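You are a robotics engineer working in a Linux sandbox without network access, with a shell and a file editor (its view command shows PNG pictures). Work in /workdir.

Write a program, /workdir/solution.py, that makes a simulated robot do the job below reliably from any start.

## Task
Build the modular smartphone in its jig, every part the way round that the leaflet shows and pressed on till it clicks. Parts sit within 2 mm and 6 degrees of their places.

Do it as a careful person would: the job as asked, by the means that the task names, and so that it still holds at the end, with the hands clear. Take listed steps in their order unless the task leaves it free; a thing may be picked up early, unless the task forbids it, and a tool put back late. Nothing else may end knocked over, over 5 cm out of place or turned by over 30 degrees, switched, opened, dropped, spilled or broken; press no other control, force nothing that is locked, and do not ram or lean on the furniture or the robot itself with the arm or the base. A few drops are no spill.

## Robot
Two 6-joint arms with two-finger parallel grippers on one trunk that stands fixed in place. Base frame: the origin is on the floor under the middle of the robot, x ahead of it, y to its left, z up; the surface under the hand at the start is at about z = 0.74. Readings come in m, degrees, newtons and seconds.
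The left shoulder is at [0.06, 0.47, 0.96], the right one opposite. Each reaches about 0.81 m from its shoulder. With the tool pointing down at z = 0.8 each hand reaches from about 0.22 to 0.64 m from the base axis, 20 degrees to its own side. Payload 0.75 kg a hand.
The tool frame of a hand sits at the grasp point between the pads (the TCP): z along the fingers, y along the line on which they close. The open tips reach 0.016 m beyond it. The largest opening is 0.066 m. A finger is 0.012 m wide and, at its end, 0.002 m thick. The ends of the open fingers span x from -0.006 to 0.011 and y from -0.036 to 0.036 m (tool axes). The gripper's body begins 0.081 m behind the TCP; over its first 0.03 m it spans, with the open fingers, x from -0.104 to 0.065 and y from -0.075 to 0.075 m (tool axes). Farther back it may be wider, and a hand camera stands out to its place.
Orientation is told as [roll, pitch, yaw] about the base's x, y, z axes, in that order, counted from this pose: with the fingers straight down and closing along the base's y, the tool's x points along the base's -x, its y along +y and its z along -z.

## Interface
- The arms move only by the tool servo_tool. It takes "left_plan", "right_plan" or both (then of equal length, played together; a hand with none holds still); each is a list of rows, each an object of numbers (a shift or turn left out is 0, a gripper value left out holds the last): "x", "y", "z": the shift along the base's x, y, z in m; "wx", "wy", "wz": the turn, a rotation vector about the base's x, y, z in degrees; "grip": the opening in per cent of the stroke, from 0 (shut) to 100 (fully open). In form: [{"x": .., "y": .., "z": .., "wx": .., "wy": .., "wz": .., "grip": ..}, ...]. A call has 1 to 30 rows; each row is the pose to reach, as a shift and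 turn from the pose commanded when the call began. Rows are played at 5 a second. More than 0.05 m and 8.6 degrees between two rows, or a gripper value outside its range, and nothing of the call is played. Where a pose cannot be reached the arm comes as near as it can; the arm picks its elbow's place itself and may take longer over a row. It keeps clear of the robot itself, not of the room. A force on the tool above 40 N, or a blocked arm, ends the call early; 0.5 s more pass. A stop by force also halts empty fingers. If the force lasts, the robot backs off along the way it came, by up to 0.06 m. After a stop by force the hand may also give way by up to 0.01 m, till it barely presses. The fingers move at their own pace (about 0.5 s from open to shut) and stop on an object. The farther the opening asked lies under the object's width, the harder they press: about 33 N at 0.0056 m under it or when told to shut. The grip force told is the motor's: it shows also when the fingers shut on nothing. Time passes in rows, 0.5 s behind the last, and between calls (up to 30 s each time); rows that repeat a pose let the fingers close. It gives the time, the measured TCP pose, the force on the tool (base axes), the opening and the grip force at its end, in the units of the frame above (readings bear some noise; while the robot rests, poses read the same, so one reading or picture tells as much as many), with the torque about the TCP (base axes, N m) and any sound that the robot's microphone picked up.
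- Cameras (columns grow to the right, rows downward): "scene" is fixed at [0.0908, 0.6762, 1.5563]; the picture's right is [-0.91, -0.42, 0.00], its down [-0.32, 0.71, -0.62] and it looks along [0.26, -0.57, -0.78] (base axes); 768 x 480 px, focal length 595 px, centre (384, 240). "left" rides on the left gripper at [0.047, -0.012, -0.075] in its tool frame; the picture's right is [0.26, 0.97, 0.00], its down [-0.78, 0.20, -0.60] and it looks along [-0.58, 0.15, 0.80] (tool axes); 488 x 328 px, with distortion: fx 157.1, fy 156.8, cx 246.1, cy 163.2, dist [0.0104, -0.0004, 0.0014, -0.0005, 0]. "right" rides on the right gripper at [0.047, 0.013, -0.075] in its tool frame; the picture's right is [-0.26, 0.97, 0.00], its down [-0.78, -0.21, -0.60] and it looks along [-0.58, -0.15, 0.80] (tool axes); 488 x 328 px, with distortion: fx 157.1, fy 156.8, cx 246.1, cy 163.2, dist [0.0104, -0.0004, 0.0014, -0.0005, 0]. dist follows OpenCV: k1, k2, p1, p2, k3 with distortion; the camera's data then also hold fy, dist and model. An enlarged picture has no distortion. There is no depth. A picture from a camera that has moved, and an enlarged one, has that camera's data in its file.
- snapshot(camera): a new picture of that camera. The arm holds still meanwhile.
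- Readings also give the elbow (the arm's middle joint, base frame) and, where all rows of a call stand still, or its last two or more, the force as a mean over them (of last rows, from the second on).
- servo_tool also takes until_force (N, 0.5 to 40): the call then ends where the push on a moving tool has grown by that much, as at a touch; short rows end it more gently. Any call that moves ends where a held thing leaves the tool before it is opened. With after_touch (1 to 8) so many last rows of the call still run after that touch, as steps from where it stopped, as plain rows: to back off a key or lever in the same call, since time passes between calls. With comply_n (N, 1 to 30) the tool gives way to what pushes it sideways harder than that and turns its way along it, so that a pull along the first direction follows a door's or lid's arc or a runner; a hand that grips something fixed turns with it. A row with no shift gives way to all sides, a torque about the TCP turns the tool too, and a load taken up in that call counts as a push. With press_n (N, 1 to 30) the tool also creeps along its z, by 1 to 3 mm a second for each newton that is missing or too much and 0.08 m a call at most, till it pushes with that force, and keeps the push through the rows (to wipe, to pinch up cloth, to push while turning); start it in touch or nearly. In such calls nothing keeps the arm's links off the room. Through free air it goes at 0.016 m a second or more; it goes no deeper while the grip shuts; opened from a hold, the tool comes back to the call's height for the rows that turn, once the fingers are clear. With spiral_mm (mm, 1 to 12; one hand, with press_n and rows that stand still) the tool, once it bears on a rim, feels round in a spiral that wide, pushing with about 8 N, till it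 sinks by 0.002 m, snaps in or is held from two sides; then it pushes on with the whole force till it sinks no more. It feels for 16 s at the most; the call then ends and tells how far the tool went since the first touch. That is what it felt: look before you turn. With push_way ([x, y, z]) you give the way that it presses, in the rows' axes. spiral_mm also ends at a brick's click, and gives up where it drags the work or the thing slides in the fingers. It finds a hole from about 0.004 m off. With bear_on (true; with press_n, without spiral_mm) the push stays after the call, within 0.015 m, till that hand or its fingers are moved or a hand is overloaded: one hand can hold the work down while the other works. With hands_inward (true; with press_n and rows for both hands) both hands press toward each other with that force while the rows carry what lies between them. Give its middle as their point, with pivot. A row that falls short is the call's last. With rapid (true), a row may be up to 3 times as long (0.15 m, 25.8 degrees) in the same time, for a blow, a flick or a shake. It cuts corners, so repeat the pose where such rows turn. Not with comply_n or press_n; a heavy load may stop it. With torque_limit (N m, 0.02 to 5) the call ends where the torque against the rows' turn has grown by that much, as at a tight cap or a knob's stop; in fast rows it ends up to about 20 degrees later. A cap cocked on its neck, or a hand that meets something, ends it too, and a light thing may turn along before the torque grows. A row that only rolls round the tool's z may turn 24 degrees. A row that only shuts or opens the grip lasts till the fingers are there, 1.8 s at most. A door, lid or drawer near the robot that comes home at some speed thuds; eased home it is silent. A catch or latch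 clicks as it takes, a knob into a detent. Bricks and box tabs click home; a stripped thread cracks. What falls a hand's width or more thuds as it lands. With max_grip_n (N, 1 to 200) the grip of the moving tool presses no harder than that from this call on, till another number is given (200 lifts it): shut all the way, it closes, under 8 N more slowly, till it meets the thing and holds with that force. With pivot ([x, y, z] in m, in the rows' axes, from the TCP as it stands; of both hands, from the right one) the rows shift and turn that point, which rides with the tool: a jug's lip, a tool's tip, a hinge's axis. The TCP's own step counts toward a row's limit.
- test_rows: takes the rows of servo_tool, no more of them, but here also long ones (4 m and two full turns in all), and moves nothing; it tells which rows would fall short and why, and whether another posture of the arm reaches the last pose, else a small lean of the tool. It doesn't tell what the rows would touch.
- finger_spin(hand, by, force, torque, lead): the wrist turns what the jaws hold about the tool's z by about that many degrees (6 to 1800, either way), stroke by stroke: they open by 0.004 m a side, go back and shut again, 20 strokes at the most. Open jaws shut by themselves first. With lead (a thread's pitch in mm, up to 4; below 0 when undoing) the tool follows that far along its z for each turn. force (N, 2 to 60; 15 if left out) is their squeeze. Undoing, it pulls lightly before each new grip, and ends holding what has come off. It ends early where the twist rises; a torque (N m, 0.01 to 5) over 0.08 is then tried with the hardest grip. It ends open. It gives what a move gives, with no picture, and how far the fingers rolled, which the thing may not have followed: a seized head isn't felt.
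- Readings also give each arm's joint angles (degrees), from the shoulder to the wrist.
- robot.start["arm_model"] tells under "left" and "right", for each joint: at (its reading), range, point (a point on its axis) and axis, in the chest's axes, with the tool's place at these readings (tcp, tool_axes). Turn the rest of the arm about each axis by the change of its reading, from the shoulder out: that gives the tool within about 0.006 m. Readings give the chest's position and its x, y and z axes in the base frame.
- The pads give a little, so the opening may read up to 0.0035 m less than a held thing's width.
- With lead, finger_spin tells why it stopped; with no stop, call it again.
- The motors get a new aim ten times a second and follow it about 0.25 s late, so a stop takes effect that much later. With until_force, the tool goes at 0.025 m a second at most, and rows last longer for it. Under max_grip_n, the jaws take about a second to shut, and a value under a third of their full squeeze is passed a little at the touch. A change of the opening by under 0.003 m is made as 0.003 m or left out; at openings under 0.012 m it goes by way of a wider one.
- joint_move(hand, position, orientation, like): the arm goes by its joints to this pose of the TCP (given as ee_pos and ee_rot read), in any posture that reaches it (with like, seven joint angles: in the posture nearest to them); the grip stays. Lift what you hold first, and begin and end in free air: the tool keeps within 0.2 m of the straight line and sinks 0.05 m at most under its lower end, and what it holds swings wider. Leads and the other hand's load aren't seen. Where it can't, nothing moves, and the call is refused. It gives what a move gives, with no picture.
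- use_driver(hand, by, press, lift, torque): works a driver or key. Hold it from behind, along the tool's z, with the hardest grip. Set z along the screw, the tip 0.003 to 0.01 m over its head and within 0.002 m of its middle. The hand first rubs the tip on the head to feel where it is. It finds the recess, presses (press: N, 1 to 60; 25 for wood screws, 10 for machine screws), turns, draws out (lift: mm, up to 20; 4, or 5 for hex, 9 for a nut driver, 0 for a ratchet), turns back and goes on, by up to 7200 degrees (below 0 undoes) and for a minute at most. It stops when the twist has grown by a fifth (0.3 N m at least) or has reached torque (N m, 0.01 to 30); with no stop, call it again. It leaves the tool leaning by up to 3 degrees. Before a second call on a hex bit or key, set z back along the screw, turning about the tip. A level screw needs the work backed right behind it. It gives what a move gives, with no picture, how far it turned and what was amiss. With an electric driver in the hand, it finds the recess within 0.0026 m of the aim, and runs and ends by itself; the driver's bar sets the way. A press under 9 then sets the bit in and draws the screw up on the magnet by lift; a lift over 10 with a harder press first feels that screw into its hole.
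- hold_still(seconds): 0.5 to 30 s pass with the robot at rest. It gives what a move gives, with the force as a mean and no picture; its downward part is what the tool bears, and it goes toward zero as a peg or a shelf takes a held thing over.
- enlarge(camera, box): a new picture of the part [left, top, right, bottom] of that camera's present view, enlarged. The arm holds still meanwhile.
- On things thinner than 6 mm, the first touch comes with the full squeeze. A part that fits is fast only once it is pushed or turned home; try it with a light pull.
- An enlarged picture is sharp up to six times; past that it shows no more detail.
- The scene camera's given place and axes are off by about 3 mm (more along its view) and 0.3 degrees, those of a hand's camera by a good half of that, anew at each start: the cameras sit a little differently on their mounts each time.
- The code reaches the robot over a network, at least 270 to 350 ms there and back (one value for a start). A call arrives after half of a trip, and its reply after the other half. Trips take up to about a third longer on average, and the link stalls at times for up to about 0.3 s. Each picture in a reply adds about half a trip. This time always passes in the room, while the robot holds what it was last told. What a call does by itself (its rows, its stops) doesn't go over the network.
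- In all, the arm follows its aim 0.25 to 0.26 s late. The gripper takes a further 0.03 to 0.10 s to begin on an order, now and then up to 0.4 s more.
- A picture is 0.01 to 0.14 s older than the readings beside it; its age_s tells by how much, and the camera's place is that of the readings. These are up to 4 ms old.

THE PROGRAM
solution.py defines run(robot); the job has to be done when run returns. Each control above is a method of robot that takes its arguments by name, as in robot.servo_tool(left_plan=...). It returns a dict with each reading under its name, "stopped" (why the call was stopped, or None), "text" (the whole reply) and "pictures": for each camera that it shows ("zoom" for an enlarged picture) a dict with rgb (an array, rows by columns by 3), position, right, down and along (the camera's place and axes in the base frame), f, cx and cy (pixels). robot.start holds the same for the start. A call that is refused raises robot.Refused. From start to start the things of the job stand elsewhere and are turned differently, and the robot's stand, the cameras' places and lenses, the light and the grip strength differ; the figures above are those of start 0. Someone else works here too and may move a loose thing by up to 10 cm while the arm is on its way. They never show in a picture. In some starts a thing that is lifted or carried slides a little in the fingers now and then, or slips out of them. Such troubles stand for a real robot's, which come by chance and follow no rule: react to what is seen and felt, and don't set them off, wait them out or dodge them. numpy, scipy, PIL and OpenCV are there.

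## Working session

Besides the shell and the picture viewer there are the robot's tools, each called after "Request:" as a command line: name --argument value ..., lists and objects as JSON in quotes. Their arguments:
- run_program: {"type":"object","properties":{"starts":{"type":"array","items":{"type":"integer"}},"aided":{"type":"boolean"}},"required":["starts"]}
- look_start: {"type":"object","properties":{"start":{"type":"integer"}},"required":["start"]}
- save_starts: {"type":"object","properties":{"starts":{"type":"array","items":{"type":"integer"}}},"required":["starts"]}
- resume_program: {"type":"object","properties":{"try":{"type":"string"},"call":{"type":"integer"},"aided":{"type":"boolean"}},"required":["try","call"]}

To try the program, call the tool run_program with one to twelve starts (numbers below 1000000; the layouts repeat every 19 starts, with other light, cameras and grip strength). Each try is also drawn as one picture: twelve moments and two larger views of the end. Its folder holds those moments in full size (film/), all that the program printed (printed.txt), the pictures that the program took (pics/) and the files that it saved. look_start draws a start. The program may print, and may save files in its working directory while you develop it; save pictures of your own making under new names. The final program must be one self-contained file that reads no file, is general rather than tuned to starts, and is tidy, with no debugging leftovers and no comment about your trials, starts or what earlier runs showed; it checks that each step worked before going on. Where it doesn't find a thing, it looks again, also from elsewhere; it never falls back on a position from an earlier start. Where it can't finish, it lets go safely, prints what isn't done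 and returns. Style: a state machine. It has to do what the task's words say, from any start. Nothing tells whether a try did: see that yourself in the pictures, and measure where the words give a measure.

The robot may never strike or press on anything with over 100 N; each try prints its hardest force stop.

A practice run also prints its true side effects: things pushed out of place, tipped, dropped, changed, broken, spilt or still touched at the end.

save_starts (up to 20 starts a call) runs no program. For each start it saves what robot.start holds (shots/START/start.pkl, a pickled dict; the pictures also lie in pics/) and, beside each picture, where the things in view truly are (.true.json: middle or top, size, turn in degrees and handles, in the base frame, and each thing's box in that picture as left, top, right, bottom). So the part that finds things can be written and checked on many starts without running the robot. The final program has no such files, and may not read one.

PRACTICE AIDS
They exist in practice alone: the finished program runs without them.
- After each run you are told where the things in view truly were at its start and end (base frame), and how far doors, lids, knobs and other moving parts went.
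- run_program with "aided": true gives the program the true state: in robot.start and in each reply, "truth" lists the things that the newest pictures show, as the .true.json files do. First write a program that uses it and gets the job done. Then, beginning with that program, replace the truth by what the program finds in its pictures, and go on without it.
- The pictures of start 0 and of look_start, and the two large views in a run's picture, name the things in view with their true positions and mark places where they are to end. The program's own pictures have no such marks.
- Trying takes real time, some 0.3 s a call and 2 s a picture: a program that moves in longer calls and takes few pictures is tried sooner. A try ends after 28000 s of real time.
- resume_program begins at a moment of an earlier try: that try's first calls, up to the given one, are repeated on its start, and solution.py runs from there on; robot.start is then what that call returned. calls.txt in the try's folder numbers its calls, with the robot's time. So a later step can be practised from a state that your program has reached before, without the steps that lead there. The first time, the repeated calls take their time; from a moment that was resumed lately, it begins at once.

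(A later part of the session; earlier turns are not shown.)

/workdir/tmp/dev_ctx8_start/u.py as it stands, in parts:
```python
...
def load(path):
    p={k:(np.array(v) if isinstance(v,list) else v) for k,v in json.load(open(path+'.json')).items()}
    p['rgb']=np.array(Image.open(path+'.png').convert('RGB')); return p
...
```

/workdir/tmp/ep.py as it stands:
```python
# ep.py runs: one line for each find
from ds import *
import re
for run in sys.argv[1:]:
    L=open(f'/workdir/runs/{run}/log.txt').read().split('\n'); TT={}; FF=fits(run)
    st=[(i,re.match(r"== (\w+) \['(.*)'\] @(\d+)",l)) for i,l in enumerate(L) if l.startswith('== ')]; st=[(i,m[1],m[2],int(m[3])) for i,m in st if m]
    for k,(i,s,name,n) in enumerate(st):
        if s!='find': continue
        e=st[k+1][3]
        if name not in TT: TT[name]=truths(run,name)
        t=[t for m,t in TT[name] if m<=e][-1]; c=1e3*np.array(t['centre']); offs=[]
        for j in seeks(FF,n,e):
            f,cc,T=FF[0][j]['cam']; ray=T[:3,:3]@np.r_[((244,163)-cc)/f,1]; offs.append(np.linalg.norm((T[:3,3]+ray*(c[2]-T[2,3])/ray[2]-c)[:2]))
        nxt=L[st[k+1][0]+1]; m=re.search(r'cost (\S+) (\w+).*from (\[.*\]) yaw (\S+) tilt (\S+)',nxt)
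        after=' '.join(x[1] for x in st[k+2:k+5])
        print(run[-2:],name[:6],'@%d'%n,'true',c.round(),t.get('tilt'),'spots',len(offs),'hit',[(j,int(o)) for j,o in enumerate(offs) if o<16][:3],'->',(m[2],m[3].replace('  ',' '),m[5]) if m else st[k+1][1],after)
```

```bash
cd /workdir/tmp; mv ds.py desc.py; cat > ds.py <<'EOF'
from sg import *
import functools
@functools.lru_cache(2)
def calls(run): return pickle.load(open(sorted(glob.glob(f'/workdir/runs/{run}*/log.pkl'))[0],'rb'))
def truths(run,name):
    st,log=calls(run)
    return [(n,t) for n,r in [(0,st)]+[(x[0],x[3]) for x in log] for t in r.get('truth') or [] if TN.get(t['name'])==name]
EOF
python ep.py 033_start22 033_start4 033_start44 033_start45 033_start53 033_start55 | cut -c1-200 | awk '{k=$1 $2; if(c[k]++<5) print}'
```

```text
22 headph @388 true [304. -89. 748.] 0 spots 6 hit [] -> recover find recover find
22 headph @418 true [304. -89. 748.] 0 spots 6 hit [] -> recover find recover survey
22 headph @448 true [304. -89. 748.] 0 spots 6 hit [] -> recover survey plan find
22 headph @491 true [304. -89. 748.] 0 spots 6 hit [] -> recover find recover find
22 headph @521 true [304. -89. 748.] 0 spots 6 hit [] -> recover find recover survey
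t4 silver @116 true [573. 315. 743.] 0 spots 16 hit [(15, 8)] -> ('seat', '[570.1 317.  740.17]', '0') pick set_down release
t4 earpie @270 true [437. 298. 742.] 0 spots 2 hit [(1, 7)] -> ('seat', '[432.6 300.18 739.46]', '0') pick recover find
t4 earpie @286 true [437. 298. 742.] 0 spots 1 hit [(0, 7)] -> ('seat', '[432.51 300.15 739.55]', '0') pick recover find
t4 earpie @296 true [437. 298. 742.] 0 spots 1 hit [(0, 7)] -> ('seat', '[432.58 300.16 739.52]', '0') pick recover survey
t4 earpie @333 true [437. 298. 742.] 0 spots 18 hit [(0, 7), (1, 8), (3, 4)] -> ('seat', '[432.52 300.29 739.52]', '0') pick recover find
t4 earpie @410 true [437. 298. 742.] 0 spots 55 hit [(0, 7), (1, 8), (3, 4)] -> ('turn', '[222.34 562.02 744.34]', '180') pick find plan
44 batter @35 true [ 505. -199.  752.] 15 spots 76 hit [] -> ('rest', '[ 503.26 -197.14 747.68]', '15') pick set_down release
44 silver @447 true [323. -63. 743.] 0 spots 1 hit [(0, 5)] -> ('seat', '[321.07 -64.83 739.64]', '0') pick set_down release
44 gold c @502 true [358. 269. 748.] 0 spots 1 hit [(0, 6)] -> ('seat', '[354.54 270.  744.39]', '0') pick set_down release
44 earpie @550 true [430.  89. 765.] 9 spots 18 hit [(2, 11)] -> ('rest', '[359.79 15.94 751.84]', '128') pick find plan
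44 earpie @622 true [430.  89. 765.] 9 spots 18 hit [(12, 11)] -> ('turn', '[356.14 15.89 759.28]', '157') pick find plan
44 earpie @699 true [430.  89. 765.] 9 spots 10 hit [] -> ('turn', '[356.99 12.34 756.49]', '149') pick find plan
44 earpie @746 true [430.  89. 765.] 9 spots 15 hit [(11, 11)] -> ('turn', '[358.12  6.03 756.42]', '158') pick plan pick
44 earpie @819 true [430.  89. 765.] 9 spots 18 hit [(13, 11)] -> ('turn', '[358.45  5.73 756.43]', '160') pick find plan
45 batter @28 true [ 541. -216.  753.] 17 spots 25 hit [] -> ('turn', '[205.81 -20.67 745.71]', '180') pick find recover
45 batter @106 true [ 541. -216.  753.] 17 spots 6 hit [] -> recover find recover find
45 batter @122 true [ 541. -216.  753.] 17 spots 6 hit [] -> recover find recover survey
45 batter @146 true [ 541. -216.  753.] 17 spots 6 hit [] -> recover survey plan pick
45 batter @185 true [ 541. -216.  753.] 17 spots 1 hit [] -> ('rest', '[ 539.19 -215.65 748.34]', '18') pick recover find
45 logic  @288 true [448. 145. 750.] 44 spots 1 hit [(0, 14)] -> ('seat', '[447.36 144.41 748.14]', '45') pick set_down release
45 silver @340 true [ 411. -110.  748.] 0 spots 1 hit [(0, 6)] -> ('rest', '[ 409.92 -109.18 744.3 ]', '0') pick set_down release
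45 gold c @412 true [471. 152. 743.] 180 spots 2 hit [(1, 4)] -> ('turn', '[470.78 152.53 744.79]', '180') pick turn find
45 gold c @446 true [ 419. -142.  751.] 90 spots 1 hit [(0, 4)] -> ('turn', '[ 416.08 -139.99 750.26]', '90') pick turn find
45 gold c @469 true [487. -87. 743.] 0 spots 1 hit [(0, 6)] -> ('rest', '[486.41 -86.28 739.81]', '0') pick set_down release
45 earpie @552 true [438. 148. 742.] 0 spots 1 hit [(0, 9)] -> ('seat', '[436.74 147.82 739.52]', '0') pick recover find
45 earpie @570 true [438. 148. 742.] 0 spots 1 hit [(0, 4)] -> ('seat', '[436.95 147.81 739.42]', '0') pick recover survey
45 earpie @606 true [438. 148. 742.] 0 spots 17 hit [(0, 4), (1, 6), (2, 9)] -> ('seat', '[436.73 147.82 739.42]', '0') pick recover find
45 earpie @681 true [438. 148. 742.] 0 spots 25 hit [(0, 4), (1, 6), (2, 9)] -> ('turn', '[ 224.54 -277.96 744.33]', '180') pick plan pick
45 earpie @781 true [438. 148. 742.] 0 spots 2 hit [] -> recover survey plan find
53 logic  @121 true [345. 342. 747.] 0 spots 1 hit [(0, 8)] -> ('seat', '[348.67 348.67 744.44]', '0') pick set_down release
53 gold c @216 true [376. 204. 763.] 168 spots 1 hit [(0, 14)] -> ('turn', '[378.03 209.48 764.17]', '172') pick turn find
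53 gold c @235 true [413. -63. 758.] 90 spots 118 hit [(0, 7), (1, 8), (63, 8)] -> ('turn', '[414.77 -54.23 757.98]', '90') pick turn find
53 gold c @697 true [299. -55. 748.] 0 spots 1 hit [(0, 7)] -> ('seat', '[304.08 -47.58 743.77]', '0') pick set_down release
53 earpie @752 true [350. 240. 792.] 1 spots 1 hit [] -> ('turn', '[361.14 261.41 744.3 ]', '180') pick recover find
53 earpie @762 true [350. 240. 792.] 1 spots 2 hit [] -> ('turn', '[362.74 263.49 744.35]', '180') pick recover survey
53 earpie @831 true [421. -62. 760.] 90 spots 20 hit [(0, 7), (1, 8), (4, 15)] -> ('rest', '[423.39 -53.47 760.2 ]', '90') pick set_down release
53 earpie @959 true [415. -56. 754.] 0 spots 1 hit [(0, 8)] -> ('seat', '[419.74 -47.77 751.17]', '0') pick set_down release
53 red ca @1016 true [358. -65. 748.] 0 spots 2 hit [(1, 8)] -> ('seat', '[362.5 -58.49 743.94]', '0') pick set_down release
53 vibrat @1121 true [353. 126. 766.] 180 spots 1 hit [(0, 3)] -> ('turn', '[355.94 131.77 766.67]', '179') pick recover find
53 vibrat @1139 true [355. 127. 766.] 180 spots 24 hit [(0, 5), (1, 3), (4, 12)] -> ('turn', '[357.18 132.4 766.9 ]', '180') pick find plan
53 vibrat @1225 true [355. 127. 766.] 180 spots 24 hit [(0, 4), (1, 3), (4, 12)] -> ('turn', '[357.14 132.11 767.37]', '180') pick find plan
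53 vibrat @1310 true [355. 127. 766.] 180 spots 24 hit [(0, 4), (1, 3), (4, 12)] -> ('rest', '[278.64 175.88 744.11]', '180') pick find plan
53 vibrat @1396 true [355. 127. 766.] 180 spots 20 hit [] -> ('rest', '[292.03 170.61 744.14]', '180') pick find plan
55 batter @36 true [380.  74. 761.] 16 spots 1 hit [] -> ('seat', '[382.97 69.24 757.67]', '15') pick set_down release
55 silver @133 true [349.  -3. 743.] 0 spots 1 hit [(0, 4)] -> ('seat', '[351.54 -7.44 739.66]', '0') pick set_down release
55 gold c @181 true [447. 289. 748.] 180 spots 2 hit [(1, 5)] -> ('turn', '[451.06 284.11 749.3 ]', '180') pick find plan
55 gold c @193 true [447. 289. 748.] 180 spots 1 hit [(0, 5)] -> ('turn', '[451.17 284.09 749.25]', '180') pick find plan
55 gold c @199 true [447. 289. 748.] 180 spots 1 hit [(0, 5)] -> ('turn', '[451.16 284.05 749.26]', '180') pick find plan
55 gold c @205 true [447. 289. 748.] 180 spots 1 hit [(0, 5)] -> ('turn', '[451.09 284.12 749.32]', '180') pick find plan
55 gold c @211 true [447. 289. 748.] 180 spots 1 hit [(0, 5)] -> ('turn', '[451.16 284.09 749.25]', '180') pick find plan
```

```bash
cd /workdir; ls; wc dev/p*; ls tmp | head -100
```

```text
dev
pics
runs
shots
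solution.py
start0
tmp
   81   286  2230 dev/p0_head.py
  233  1702 12966 dev/p1_models.tpl
  342  2474 20195 dev/p2_vision.py
  296  2066 16454 dev/p3_arm.py
  223  1975 13712 dev/p4_plan.py
  503  2734 23769 dev/p5_task.py
 1678 11237 89326 total
__pycache__
a.png
b.png
bs.py
c.png
c1.py
c10.py
c11.py
c2.py
c3.py
c4.py
c5.py
c6.py
c7.py
c8.py
c9.py
ca.py
ca0.pkl
ca1.pkl
cb.py
cb0.pkl
cb1.pkl
cc.py
cd.py
ce.py
ck.py
cl.py
dd.py
desc.py
dev_ctx4
dev_ctx5_start
dev_ctx6_start
dev_ctx7_start
dev_ctx8_start
drop.py
ds.py
ds1.pkl
e1.py
e2.py
e3.py
ea.py
eb.py
ed.py
ep.py
f.py
fc.py
flip.py
fr.py
fv.py
fz.py
fz1.py
fz2.py
fz3.py
fz4.py
fz4_0.pkl
fz4_1.pkl
groups.pkl
id1.py
id10.py
id11.py
id2.py
id3.py
id4.py
id5.py
id6.py
id7.py
id8.py
id9.py
j1.py
j2.py
j3.py
k.py
ko.py
ko2.py
lay.py
layouts.pkl
leaf.py
leaflet.png
lg.py
ls.py
lv.py
m0.png
m1.png
m2.png
m3.png
m4.png
mo.py
mon.txt
mont.py
mv.py
o0.txt
o1.txt
p1.py
pl.py
pl2.py
pl_new.txt
pl_old.txt
r.py
reach.py
reach2.py
```

```bash
cd /workdir; cat dev/p0_head.py dev/p5_task.py
```

```text
"""Builds the modular smartphone in its jig.

The things of the job are described as small solid models. Their edges are
fitted to the pictures, which tells where a hand truly is, where a part lies and
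how it sits in the fingers. A state machine takes the parts in the leaflet's
order: find, pick, set into the pocket, press till it clicks, check.

Lengths are in mm, poses are 4 x 4 matrices in the base frame.
"""
import copy
import itertools

import cv2
import numpy as np
from scipy.spatial import ConvexHull
from scipy.spatial.transform import Rotation

UP = np.array([0.0, 0.0, 1.0])
FINGERS_DOWN = np.diag([-1.0, 1.0, -1.0])


# ---------------------------------------------------------------- geometry

def pose(at=(0, 0, 0), turn=None):
    matrix = np.eye(4)
    matrix[:3, 3] = at
    if turn is not None:
        matrix[:3, :3] = turn
    return matrix


def about(axis, degrees):
    """The turn about the x, y or z axis, or about several in a row."""
    return Rotation.from_euler(axis, degrees, degrees=True).as_matrix()


def flat(x, y, z, yaw=0.0):
    return pose((x, y, z), about("z", yaw))


def inverse(matrix):
    return pose(-matrix[:3, :3].T @ matrix[:3, 3], matrix[:3, :3].T)


def apply(matrix, points):
    return np.asarray(points, float) @ matrix[:3, :3].T + matrix[:3, 3]


def to_vector(matrix):
    """A pose as its shift and its rotation vector in degrees."""
    return np.r_[matrix[:3, 3], Rotation.from_matrix(matrix[:3, :3]).as_rotvec(degrees=True)]


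def from_vector(vector):
    return pose(vector[:3], Rotation.from_rotvec(vector[3:], degrees=True).as_matrix())


def difference(first, second):
    """How far one pose is from another, along and about the base's axes."""
    return to_vector(pose((first - second)[:3, 3], first[:3, :3] @ second[:3, :3].T))


def raised(matrix, height):
    return pose(height * UP) @ matrix


def yaw_of(matrix):
    return np.degrees(np.arctan2(matrix[1, 0], matrix[0, 0]))


def tilt_of(matrix):
    return np.degrees(np.arccos(np.clip(matrix[2, 2], -1, 1)))


def wrap(degrees, period=360.0):
    return (degrees + period / 2) % period - period / 2


def unit(vectors):
    return vectors / (np.linalg.norm(vectors, axis=-1, keepdims=True) + 1e-12)



# ------------------------------------------------------------------- bench

LANDMARKS, LOOSE = ("jig", *BOARDS), ("back shell", "battery")
AROUND = np.array([(0, 0), (-50, 70), (-50, -70), (40, 70), (40, -70)])  # where to look for what was moved
MIDDLE, EXTENT = np.array([400.0, 0.0, 0.0]), 620  # the part of the bench that the arms can get at
# Places for the left hand that are out of the way; those for the right one lie opposite.
PARKING = (300, 440, 980)
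ASIDE = ((280, 110, 1050), PARKING, (330, 700, 980))

# How far things may be off along and about their axes.
LYING_FLAT = (10, 10, 8, 0.3, 0.3, 4)
LYING_ANYHOW = (8, 8, 4, 10, 10, 8)
ON_ITS_POST = (2, 2, 0.3, 0.3, 0.3, 3)
LYING_LEVEL = (4, 4, 0.8, 0.7, 0.7, 6)
IN_THE_FINGERS = (1.5, 0.7, 0.5, 0.5, 1, 2)


def moved(bodies, motion):
    return [body.moved(motion @ body.pose) for body in bodies]


def square(point, half):
    return ring(*point[:2], 2 * half, 2 * half, point[2])


def gap(part, place):
    """How far the corners of a part are from where they are to be, seen from above."""
    return np.abs(apply(inverse(place), part.around(0)[:4]) - part.moved(np.eye(4)).around(0)[:4])[:, :2].max()


def identify(picture, bodies, others, doubt):
    """Fits bodies that were found by their outline in each way round, level and leaning, and returns the best fit."""
    frame = bodies[0].pose
    leans = [(0, 0), (14, 0), (-14, 0), (0, 14), (0, -14)] if doubt[3] > 1 else [(0, 0)]
    starts = [frame @ pose(turn=about("xyz", (*lean, yaw))) @ inverse(frame) for lean in leans for yaw in (0, 180, 90, 270)]
    return max((Fit(picture, bodies, others, frame, doubt, (32, 24, 12, 6, 3, 2), start) for start in starts), key=lambda fit: fit.score)


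def laid_down(part, eye, others):
    """Slides a part along the line of sight till it touches what is under it. Returns that pose."""
    length, width, _ = SIZES[part.name]
    underside = apply(part.pose, [(x * length, y * width, 0) for x in np.linspace(-0.45, 0.45, 7) for y in np.linspace(-0.45, 0.45, 7)])
    shifts = np.arange(-50, 50, 0.25)[:, None] * unit(part.pose[:3, 3] - eye)
    points = underside + shifts[:, None]
    touches = np.minimum(distance(points, others), points[..., 2] - TABLE).min(1) < 0
    return pose(shifts[np.argmax(touches)] * touches.any()) @ part.pose


class Bench:
    """What is known of the things on the bench, and the looks and moves that keep it up to date."""

    def __init__(self, robot):
        self.robot = robot
        self.arms = [Arm(robot, side) for side in ("left", "right")]
        self.scene = Picture(robot.start["pictures"]["scene"])
        self.things = {}
        self.bases = {}  # the landmark on which a part sits in its proper place
        self.front = None  # where the bench ends toward the robot
        self.misses = []  # where the fingers went in vain for the present part
        self.lost = {}  # the parts that are looked for, as they were last seen

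    @property
    def jig(self):
        return self.things["jig"].pose

    def seat(self, name):
        return self.jig @ pose(SEATS[name])

    def group(self, name):
        return [self.things[name]] + [self.things[part] for part, base in self.bases.items() if base == name]

    def besides(self, bodies):
        return [body for body in self.things.values() if body.name not in [other.name for other in bodies]]

    def cross(self, arm, tip, opening=None):
        """Takes a hand to a pose, over the top of everything on the bench."""
        shifts = [np.maximum((CLEAR - end[0, 3], 0, CARRY - arm.lowest(end)), 0) for end in (arm.tip, tip)]
        ends = [pose(shift) @ end for shift, end in zip(shifts, (arm.tip, tip)) if shift.max() > 1]
        near = np.all(np.abs(arm.miss(tip)) < (10, 10, 99, 10, 10, 10))
        arm.travel(*([] if near else ends), tip, opening=opening)

    def park(self, arm, place=PARKING):
        tip = pose(place * np.array([1, np.sign(arm.shoulder[1]), 1]), FINGERS_DOWN)
        if np.linalg.norm(arm.miss(tip)[:3]) > 70:
            self.cross(arm, tip)

    def go(self, arm, tip, opening=None):
        """Takes a hand to a pose, with the other one out of its way."""
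        self.park(self.arms[arm is self.arms[0]])
        self.cross(arm, tip, opening)

    def overlook(self, names):
        """Looks for these things with the scene camera, with the arms now here, now there. Tells whether all were found."""
        missing = list(names)
        for place in ASIDE:
            for arm in sorted(self.arms, key=lambda arm: arm.tip[1, 3] * arm.shoulder[1]):
                self.park(arm, place)
            self.scene = Picture(self.robot.snapshot(camera="scene")["pictures"]["scene"]).moved(self.scene.pose)
            missing = [name for name in missing if not self.spot(name)]
            if not missing:
                break
        return not missing

    def spot(self, name):
        """Looks for one thing in the scene camera's picture. A landmark lies flat on the bench, which tells about the camera's place."""
        at = pose(MIDDLE + (TABLE + FLOOR_HEIGHT * (name == "jig")) * UP)
        if name in self.things:
            bodies = moved(self.group(name), at @ inverse(self.things[name].pose))
        else:
            bodies = [Body(name, at)] + [Body(part, at @ pose((x, y, POST_TOP))) for part, (x, y) in BOARDS.get(name, {}).items()]
        others = self.besides(bodies) + [ROBOT]
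        grain = np.clip(SIZES[name][1] / 28, 1, 3)
        for motion in search(self.scene, bodies, others if name in LANDMARKS else [], at[:3, 3], EXTENT, range(0, 360, 6), grain, 3):
            guess = moved(bodies, motion)
            picture = enlarge(self.robot, "scene", self.scene, guess[0].around(20))
            fit = identify(picture, guess, others, LYING_FLAT if name in LANDMARKS else LYING_ANYHOW)
            if fit.score > (0.55 if name in LANDMARKS else 0.65):
                found = fit.motion @ guess[0].pose
                level = flat(*found[:2, 3], at[2, 3], yaw_of(found)) @ inverse(found) if name in LANDMARKS else np.eye(4)
                self.scene.pose = level @ self.scene.pose
                self.things.update({body.name: body for body in moved(guess, level @ fit.motion)})
                self.bases.update({body.name: name for body in bodies[1:]})
                if name in SEATS:
                    self.things[name].pose = laid_down(self.things[name], self.scene.pose[:3, 3], others[:-1])
                return True
        return False

    def find_front(self):
        """Follows the bare bench in the scene camera's picture from the things toward the robot, and returns where it ends."""
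        things = list(self.things.values())
        corners = np.vstack([body.corners() for body in things])
        low, high = corners.min(0), corners.max(0)
        xs, ys = np.meshgrid(np.arange(high[0], low[0] - 90, -3), np.arange(low[1], high[1], 3), indexing="ij")
        ground = np.dstack([xs, ys, TABLE + 0 * xs])
        colours, shown = np.log(np.abs(self.scene.colours(self.scene.project(ground)[0])) + 20), self.scene.shows(ground)
        between = colours[shown & (xs > low[0]) & (distance(ground, things) > 10)]
        colour = np.median(between[between[:, 2] > np.median(between[:, 2]) - 0.2], axis=0)
        bare = np.sum(shown & (np.abs(colours - colour).max(-1) < 0.3), axis=1) > 15
        return xs[np.cumprod(bare | (xs[:, 0] > low[0])).sum() - 1, 0]

    def orient(self, arm):
        """Learns from two looks at the jig where an arm truly is."""
        for height, turns in ((110, (0,)), (90, (-60, 60))):
            self.go(*easiest([arm], viewpoints([arm], self.jig[:3, 3], height, turns), self.jig), STROKE)
            if arm.oriented or arm.calibrate():
                self.take_bearings(arm, "jig")
        if not arm.oriented:
            raise Trouble("the fingertips aren't seen")

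    def take_bearings(self, arm, name=None):
        """Learns from a picture of a landmark, the nearest one if none is named, where a hand truly is."""
        tip = arm.tip
        below = np.r_[tip[:2, 3], TABLE + POST_TOP]
        away, name = (0, name) if name else min((distance(below, [self.things[name]]), name) for name in LANDMARKS)
        if away > 40:
            return
        group = self.group(name)
        others = arm.bodies() + self.besides(group + arm.bodies())
        hidden = [np.abs(body.corners() - below)[:, :2].max() for body in others if body.name in SEATS and distance(tip[:3, 3], [body]) < 30]
        picture = arm.photo(square(below, max([40 + away, *hidden]) + 30) if tip[2, 3] < CARRY + 25 else group[0].around(30))
        doubt = (3, 3, 1.5, 0.5, 0.5, 0.6) if arm.oriented else (15, 15, 15, 5, 5, 5)
        fit = match(picture, group, others, pose(tip[:3, 3]), doubt, 25 if arm.oriented else 70, 8)
        if fit.score < 0.45:
            raise Trouble(f"the {name} isn't seen")
        seen = inverse(fit.motion) @ tip
        miss = difference(tip, seen)
        if name != "jig" and (np.hypot(*miss[:2]) > 6 or abs(miss[5]) > 1.5):
            slide = flat(*tip[:2, 3], 0, miss[5]) @ flat(*-seen[:2, 3], 0)
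            for body in group:
                body.pose = slide @ body.pose
            seen = slide @ seen
        arm.learn(seen @ inverse(arm.tip_in_tool), (1.5, 1.5, 1, 0.3, 0.3, 0.4))

    def locate(self, arm, part):
        """Fits a part near the place where it is thought to lie. A loose one is taken to rest on what is
        under it, unless another pose fits clearly better. Tells whether it is there."""
        picture, others, seat = arm.photo(part.around(6)), self.besides([part]), self.seat(part.name)
        if part.name in self.bases:
            guesses = [(part, ON_ITS_POST, 0)]
        elif part.upright and gap(part, seat) < 2.5:
            guesses = [(part.moved(flat(*part.pose[:2, 3], seat[2, 3] + RESTING_HEIGHT, yaw_of(part.pose))), LYING_LEVEL, 0), (part, LYING_ANYHOW, 0.08)]
        else:
            resting = [at_rest(part, picture.pose[:3, 3], others, share) for share in (0.85, 1.0)]
            guesses = [(guess, resting_doubt(guess), 0) for guess in resting] + [(part, LYING_ANYHOW, 0.08)]
        score, found = 0.0, part
        for guess, doubt, margin in guesses:
            fit = match(picture, [guess], arm.bodies() + others, pose(guess.middle), doubt, 8, 12)
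            if fit.score > score + margin:
                score, found = fit.score, guess.moved(fit.motion @ guess.pose)
            if score > 0.85:
                break
        there = score > 0.5 and evidence(picture, found, arm.bodies() + others) > 0
        if there:
            part.pose = found.pose
        return there

    def check_hold(self, arm):
        """Measures how the part sits in the fingers. Tells whether it is seen there."""
        *hand, part = arm.bodies()
        fit = match(arm.photo(part.around(5)), [part], hand + self.besides([part]), arm.tip, IN_THE_FINGERS, 6, 8)
        if fit.score > 0.45:
            arm.held.pose = inverse(arm.tip) @ fit.motion @ part.pose
        return fit.score > 0.45

    def hover(self, point, height):
        """Brings a hand's camera over a point. Returns that arm, or None if the point is out of reach or beyond the work."""
        tips = viewpoints(self.arms, point, height, (-30, 0, 30))
        if point[0] > self.jig[0, 3] + 230 or not any(np.isfinite(strain(arm, tips, self.jig)).any() for arm in self.arms):
            return None
        arm, tip = easiest(self.arms, tips, self.jig)
        self.go(arm, tip, STROKE)
        self.take_bearings(arm)
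        return arm

    def suspects(self, name, places):
        """Yields the points around these places that look as if the part might lie there, each point once."""
        seen = []
        for place in places:
            point = np.r_[place, TABLE + POST_TOP]
            arm = self.hover(point, 55)
            if arm:
                picture = arm.photo(square(point, 75))
                for spot in list(odd_places(picture, name, arm.bodies() + list(self.things.values()), point - 4 * UP, 70, 5)):
                    if all(np.linalg.norm(spot - other) > 8 for other in seen):
                        seen.append(spot)
                        yield spot

    def seek(self, name, spots, last):
        """Looks closely at one spot after the other till the part is seen beyond doubt, or else takes the likeliest sighting.
        The way in which it last lay decides among those that look alike. Tells whether it was found."""
        def merit(sighting):
            weight, part = sighting
            misses = sum(np.linalg.norm(part.middle - miss) < 6 for miss in self.misses)
            return weight - 0.5 * misses - np.linalg.norm(difference(part.pose, last)[3:]) / 1500

        seen = []
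        for spot in spots:
            arm = self.hover(spot, 35)
            if arm:
                picture = arm.photo(square(spot, 0.7 * np.linalg.norm(SIZES[name]) + 6))
                seen.append(max(sightings(picture, name, spot, arm.bodies(), list(self.things.values())), key=merit))
                if merit(seen[-1]) > 1.0:
                    break
        seen = [sighting for sighting in seen if merit(sighting) > 0.35]
        if seen:
            self.things[name] = max(seen, key=merit)[1]
        return bool(seen)

    def find(self, name):
        """Looks for a part where it was last seen and around there, then with the scene camera, then all over the bench."""
        self.bases.pop(name, None)
        last = self.lost[name] = self.things.pop(name, self.lost.get(name))
        if last:
            below = at_rest(last, last.middle + 100 * UP, list(self.things.values())).middle
            if self.seek(name, itertools.chain([below], self.suspects(name, below[:2] + AROUND)), last.pose):
                return True
        if self.overlook([name]):
            last = self.things.pop(name)
            if self.seek(name, [last.middle], last.pose):
                return True
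        everywhere = itertools.product(np.arange(self.front + 70, self.jig[0, 3] + 170, 110), self.jig[1, 3] + np.arange(-440, 390, 110))
        return self.seek(name, self.suspects(name, everywhere), self.jig)


# ----------------------------------------------------------- state machine

PAD_GIVE = 1.2  # the opening reads that much less than the width of what is held
PUSHES = (12, 20, 28, 33, 37)
TROUBLES_ALLOWED, PLANS_ALLOWED, PRESSES_ALLOWED = 8, 30, 5  # for each part


class Assembly:
    """The state machine. Each state is a method that returns the next one."""

    def __init__(self, robot):
        self.bench = Bench(robot)
        self.to_do = list(SEATS)
        self.arm = self.route = None
        self.troubles = self.plans = self.presses = 0

    @property
    def part(self):
        return self.bench.things[self.to_do[0]]

    @property
    def clicked(self):
        """Whether one more catch has taken than has let go."""
        return sum(arm.clicks - len(arm.pops) for arm in self.bench.arms) > 0

    @property
    def gripping(self):
        return abs(self.arm.opening + PAD_GIVE - self.route.width) < 2

    def run(self):
        state = self.survey
        while state:
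            try:
                state = state()
            except (Trouble, self.bench.robot.Refused) as trouble:
                print(f"{self.to_do[0] if self.to_do else 'parking'}: {trouble}")
                self.troubles += 1
                if self.troubles > TROUBLES_ALLOWED + 3:
                    break
                state = self.recover if self.troubles <= TROUBLES_ALLOWED and self.to_do else self.give_up
        print("Not done: " + ", ".join(self.to_do) if self.to_do else "The phone is built.")

    def survey(self):
        """Finds what lies on the bench with the scene camera, and where the arms truly are."""
        bench = self.bench
        bench.overlook([name for name in (*LANDMARKS, *LOOSE) if name in BOARDS or name not in bench.things])
        if not all(name in bench.things for name in LANDMARKS):
            raise Trouble("the jig or a board isn't seen")
        bench.front = bench.front or bench.find_front()
        for arm in bench.arms:
            bench.orient(arm)
        return self.plan

    def plan(self):
        """Decides what the present part needs next."""
        bench, name = self.bench, self.to_do[0]
        self.plans += 1
        if self.clicked:
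            return self.advance
        if self.plans > PLANS_ALLOWED:
            return self.give_up
        if name not in bench.things:
            return self.find
        if self.part.upright and gap(self.part, bench.seat(name)) < 1.5 and self.presses < PRESSES_ALLOWED:
            return self.press
        self.route = Route(self.part, bench.seat(name), bench.besides([self.part]), bench.arms, bench.jig, bench.front)
        self.arm = self.route.arm
        return self.pick

    def pick(self):
        bench, arm, part, route = self.bench, self.arm, self.part, self.route
        planned = part.pose
        bench.go(arm, raised(part.pose @ route.grip, 30), route.width + route.spare)
        bench.take_bearings(arm)
        if not bench.locate(arm, part):
            return self.find
        if np.abs(difference(part.pose, planned)).max() > 8:
            return self.plan
        arm.settle(raised(part.pose @ route.grip, 10), (1.5, 1.5, 1.2))
        if not bench.locate(arm, part):
            return self.find
        bench.misses.append(part.middle)
        arm.settle(part.pose @ route.grip, (1.2, 0.6, 1.2), touch=2.0)
        bench.bases.pop(part.name, None)
        arm.grip(route.width - 6)
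        if not self.gripping:
            raise Trouble("the fingers didn't close on the part")
        bench.misses.pop()
        held = inverse(arm.tip) @ part.pose
        held[1, 3] -= (held @ route.grip)[1, 3]  # the fingers centre it
        arm.held, self.presses = part.moved(held), 0
        arm.step(raised(arm.tip, max(CARRY - 20 - part.pose[2, 3], 12)))
        bench.check_hold(arm)
        return self.turn if route.purpose == "turn" else self.set_down

    def turn(self):
        """Stands a part that isn't upright on an edge and lets go, so that it tips over toward upright."""
        bench, arm = self.bench, self.arm
        tip = self.route.goal @ inverse(arm.held.pose)
        bench.go(arm, raised(tip, 23))
        arm.settle(raised(tip, 7), (2.5, 2, 1.5), touch=8)
        if not arm.land(tip, 1.5):
            arm.land(raised(tip, -3), 1.5)
        arm.ease_off()
        self.let_go(8)
        return self.find

    def set_down(self):
        bench, arm, last = self.bench, self.arm, self.route.purpose == "seat"
        goal = raised(self.route.goal, RESTING_HEIGHT * last)

        def above(height=0.0):
            return raised(goal @ inverse(arm.held.pose), height)

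        def measure():
            bench.take_bearings(arm)
            if not bench.check_hold(arm) and last:
                raise Trouble("the part isn't seen in the fingers")

        def within(tolerance):
            return gap(arm.bodies()[-1], goal) < tolerance + 2 * (not last)

        bench.go(arm, above(23))
        measure()
        arm.settle(above(7), (1.5, 1.5, 0.8))
        measure()
        for attempt in arm.landings(above, 0.7, 14):
            down = within(2.0) and arm.bears_at(goal[2, 3])
            if self.clicked or down and within(0.8) or attempt % 4 == 3:
                arm.ease_off()
                if self.clicked:
                    return self.release
                measure()
                if down and within(0.8):
                    return self.release
        raise Trouble("the part doesn't come down in its place")

    def let_go(self, spare):
        arm = self.arm
        self.part.pose = arm.bodies()[-1].pose
        arm.held = None
        arm.grip(self.route.width + spare)
        arm.step(raised(arm.tip, 12))

    def release(self):
        self.let_go(4)
        return self.plan if self.clicked else self.inspect

    def inspect(self):
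        bench, arm = self.bench, self.arm
        arm.travel(raised(arm.tip, 8), opening=max(arm.opening, 35))
        bench.take_bearings(arm)
        return self.plan if bench.locate(arm, self.part) else self.find

    def press(self):
        """Presses the present part, at first gently. If a catch was heard to let go, the parts near that place get their turn."""
        bench, seated = self.bench, self.bench.group("jig")[1:]
        pops = [place for arm in bench.arms for place in arm.pops]
        suspects = [self.part] + sorted(seated, key=lambda body: min([distance(place, [body]) for place in pops], default=0))[:3 * bool(pops)]
        part = suspects[self.presses % len(suspects)]
        self.presses += 1
        arm, tip = pressing_pose(part.name, bench.seat(part.name), [body for body in seated if body is not part], bench.arms, bench.jig)
        self.arm = arm
        bench.go(arm, raised(tip, 16), 0)
        bench.take_bearings(arm)
        arm.settle(raised(tip, 6), (1.5, 1.5, 1.5))
        for _ in arm.landings(lambda: tip, 1.5, 10):
            if self.clicked:
                break
            if np.hypot(*arm.miss(tip)[:2]) < 1.1:
                arm.press(PUSHES[:3 + self.presses // 2])
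                break
        arm.step(raised(arm.tip, 12))
        return self.plan if self.clicked else self.inspect

    def advance(self):
        bench, name = self.bench, self.to_do.pop(0)
        bench.things[name], bench.bases[name] = Body(name, bench.seat(name)), "jig"
        print(f"{name}: clicked into its seat")
        self.troubles = self.plans = self.presses = 0
        bench.misses = []
        for arm in bench.arms:
            arm.clicks, arm.pops = 0, []
        return self.plan if self.to_do else self.finish

    def find(self):
        if not self.bench.find(self.to_do[0]):
            raise Trouble("the part isn't found")
        return self.plan

    def recover(self):
        """Backs off upward, and goes on according to what the hand still holds."""
        arm = self.arm
        if not arm:
            return self.survey
        if arm.held and (self.clicked or not self.gripping):
            self.part.pose, arm.held = arm.bodies()[-1].pose, None
        if arm.squeezing and not arm.held:
            arm.grip(arm.opening + 5)
        arm.step(raised(arm.tip, max(CARRY - arm.lowest(arm.tip), 0)))
        if arm.held:
            return self.put_aside
        if self.clicked:
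            return self.plan
        return self.survey if self.troubles % 3 == 0 else self.find

    def put_aside(self):
        """Chooses a free place where what the hand holds can be set down, to be taken anew."""
        bench, arm = self.bench, self.arm
        part, others = self.part, bench.besides([self.part])
        tips = resting_places(part, others, bench.arms, bench.front) @ lying(part.name, part.face) @ inverse(arm.held.pose)
        _, tip = easiest([arm], tips, bench.jig, headroom(tips, others))
        self.route.goal, self.route.purpose = tip @ arm.held.pose, "rest"
        return self.set_down

    def give_up(self):
        """Lowers what the hand still holds onto what is under it, and lets go."""
        arm = self.arm
        if arm and arm.held:
            part = arm.bodies()[-1]
            corners = part.corners()
            ground = np.maximum(surface(corners, self.bench.besides([part]), 1), TABLE)
            down = raised(arm.tip, -np.min(corners[:, 2] - ground))
            arm.held = None
            try:
                arm.step(down)
            finally:
                arm.grip(arm.opening + 6)
        return self.finish

    def finish(self):
        for arm in self.bench.arms:
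            self.bench.park(arm)


def run(robot):
    Assembly(robot).run()
```

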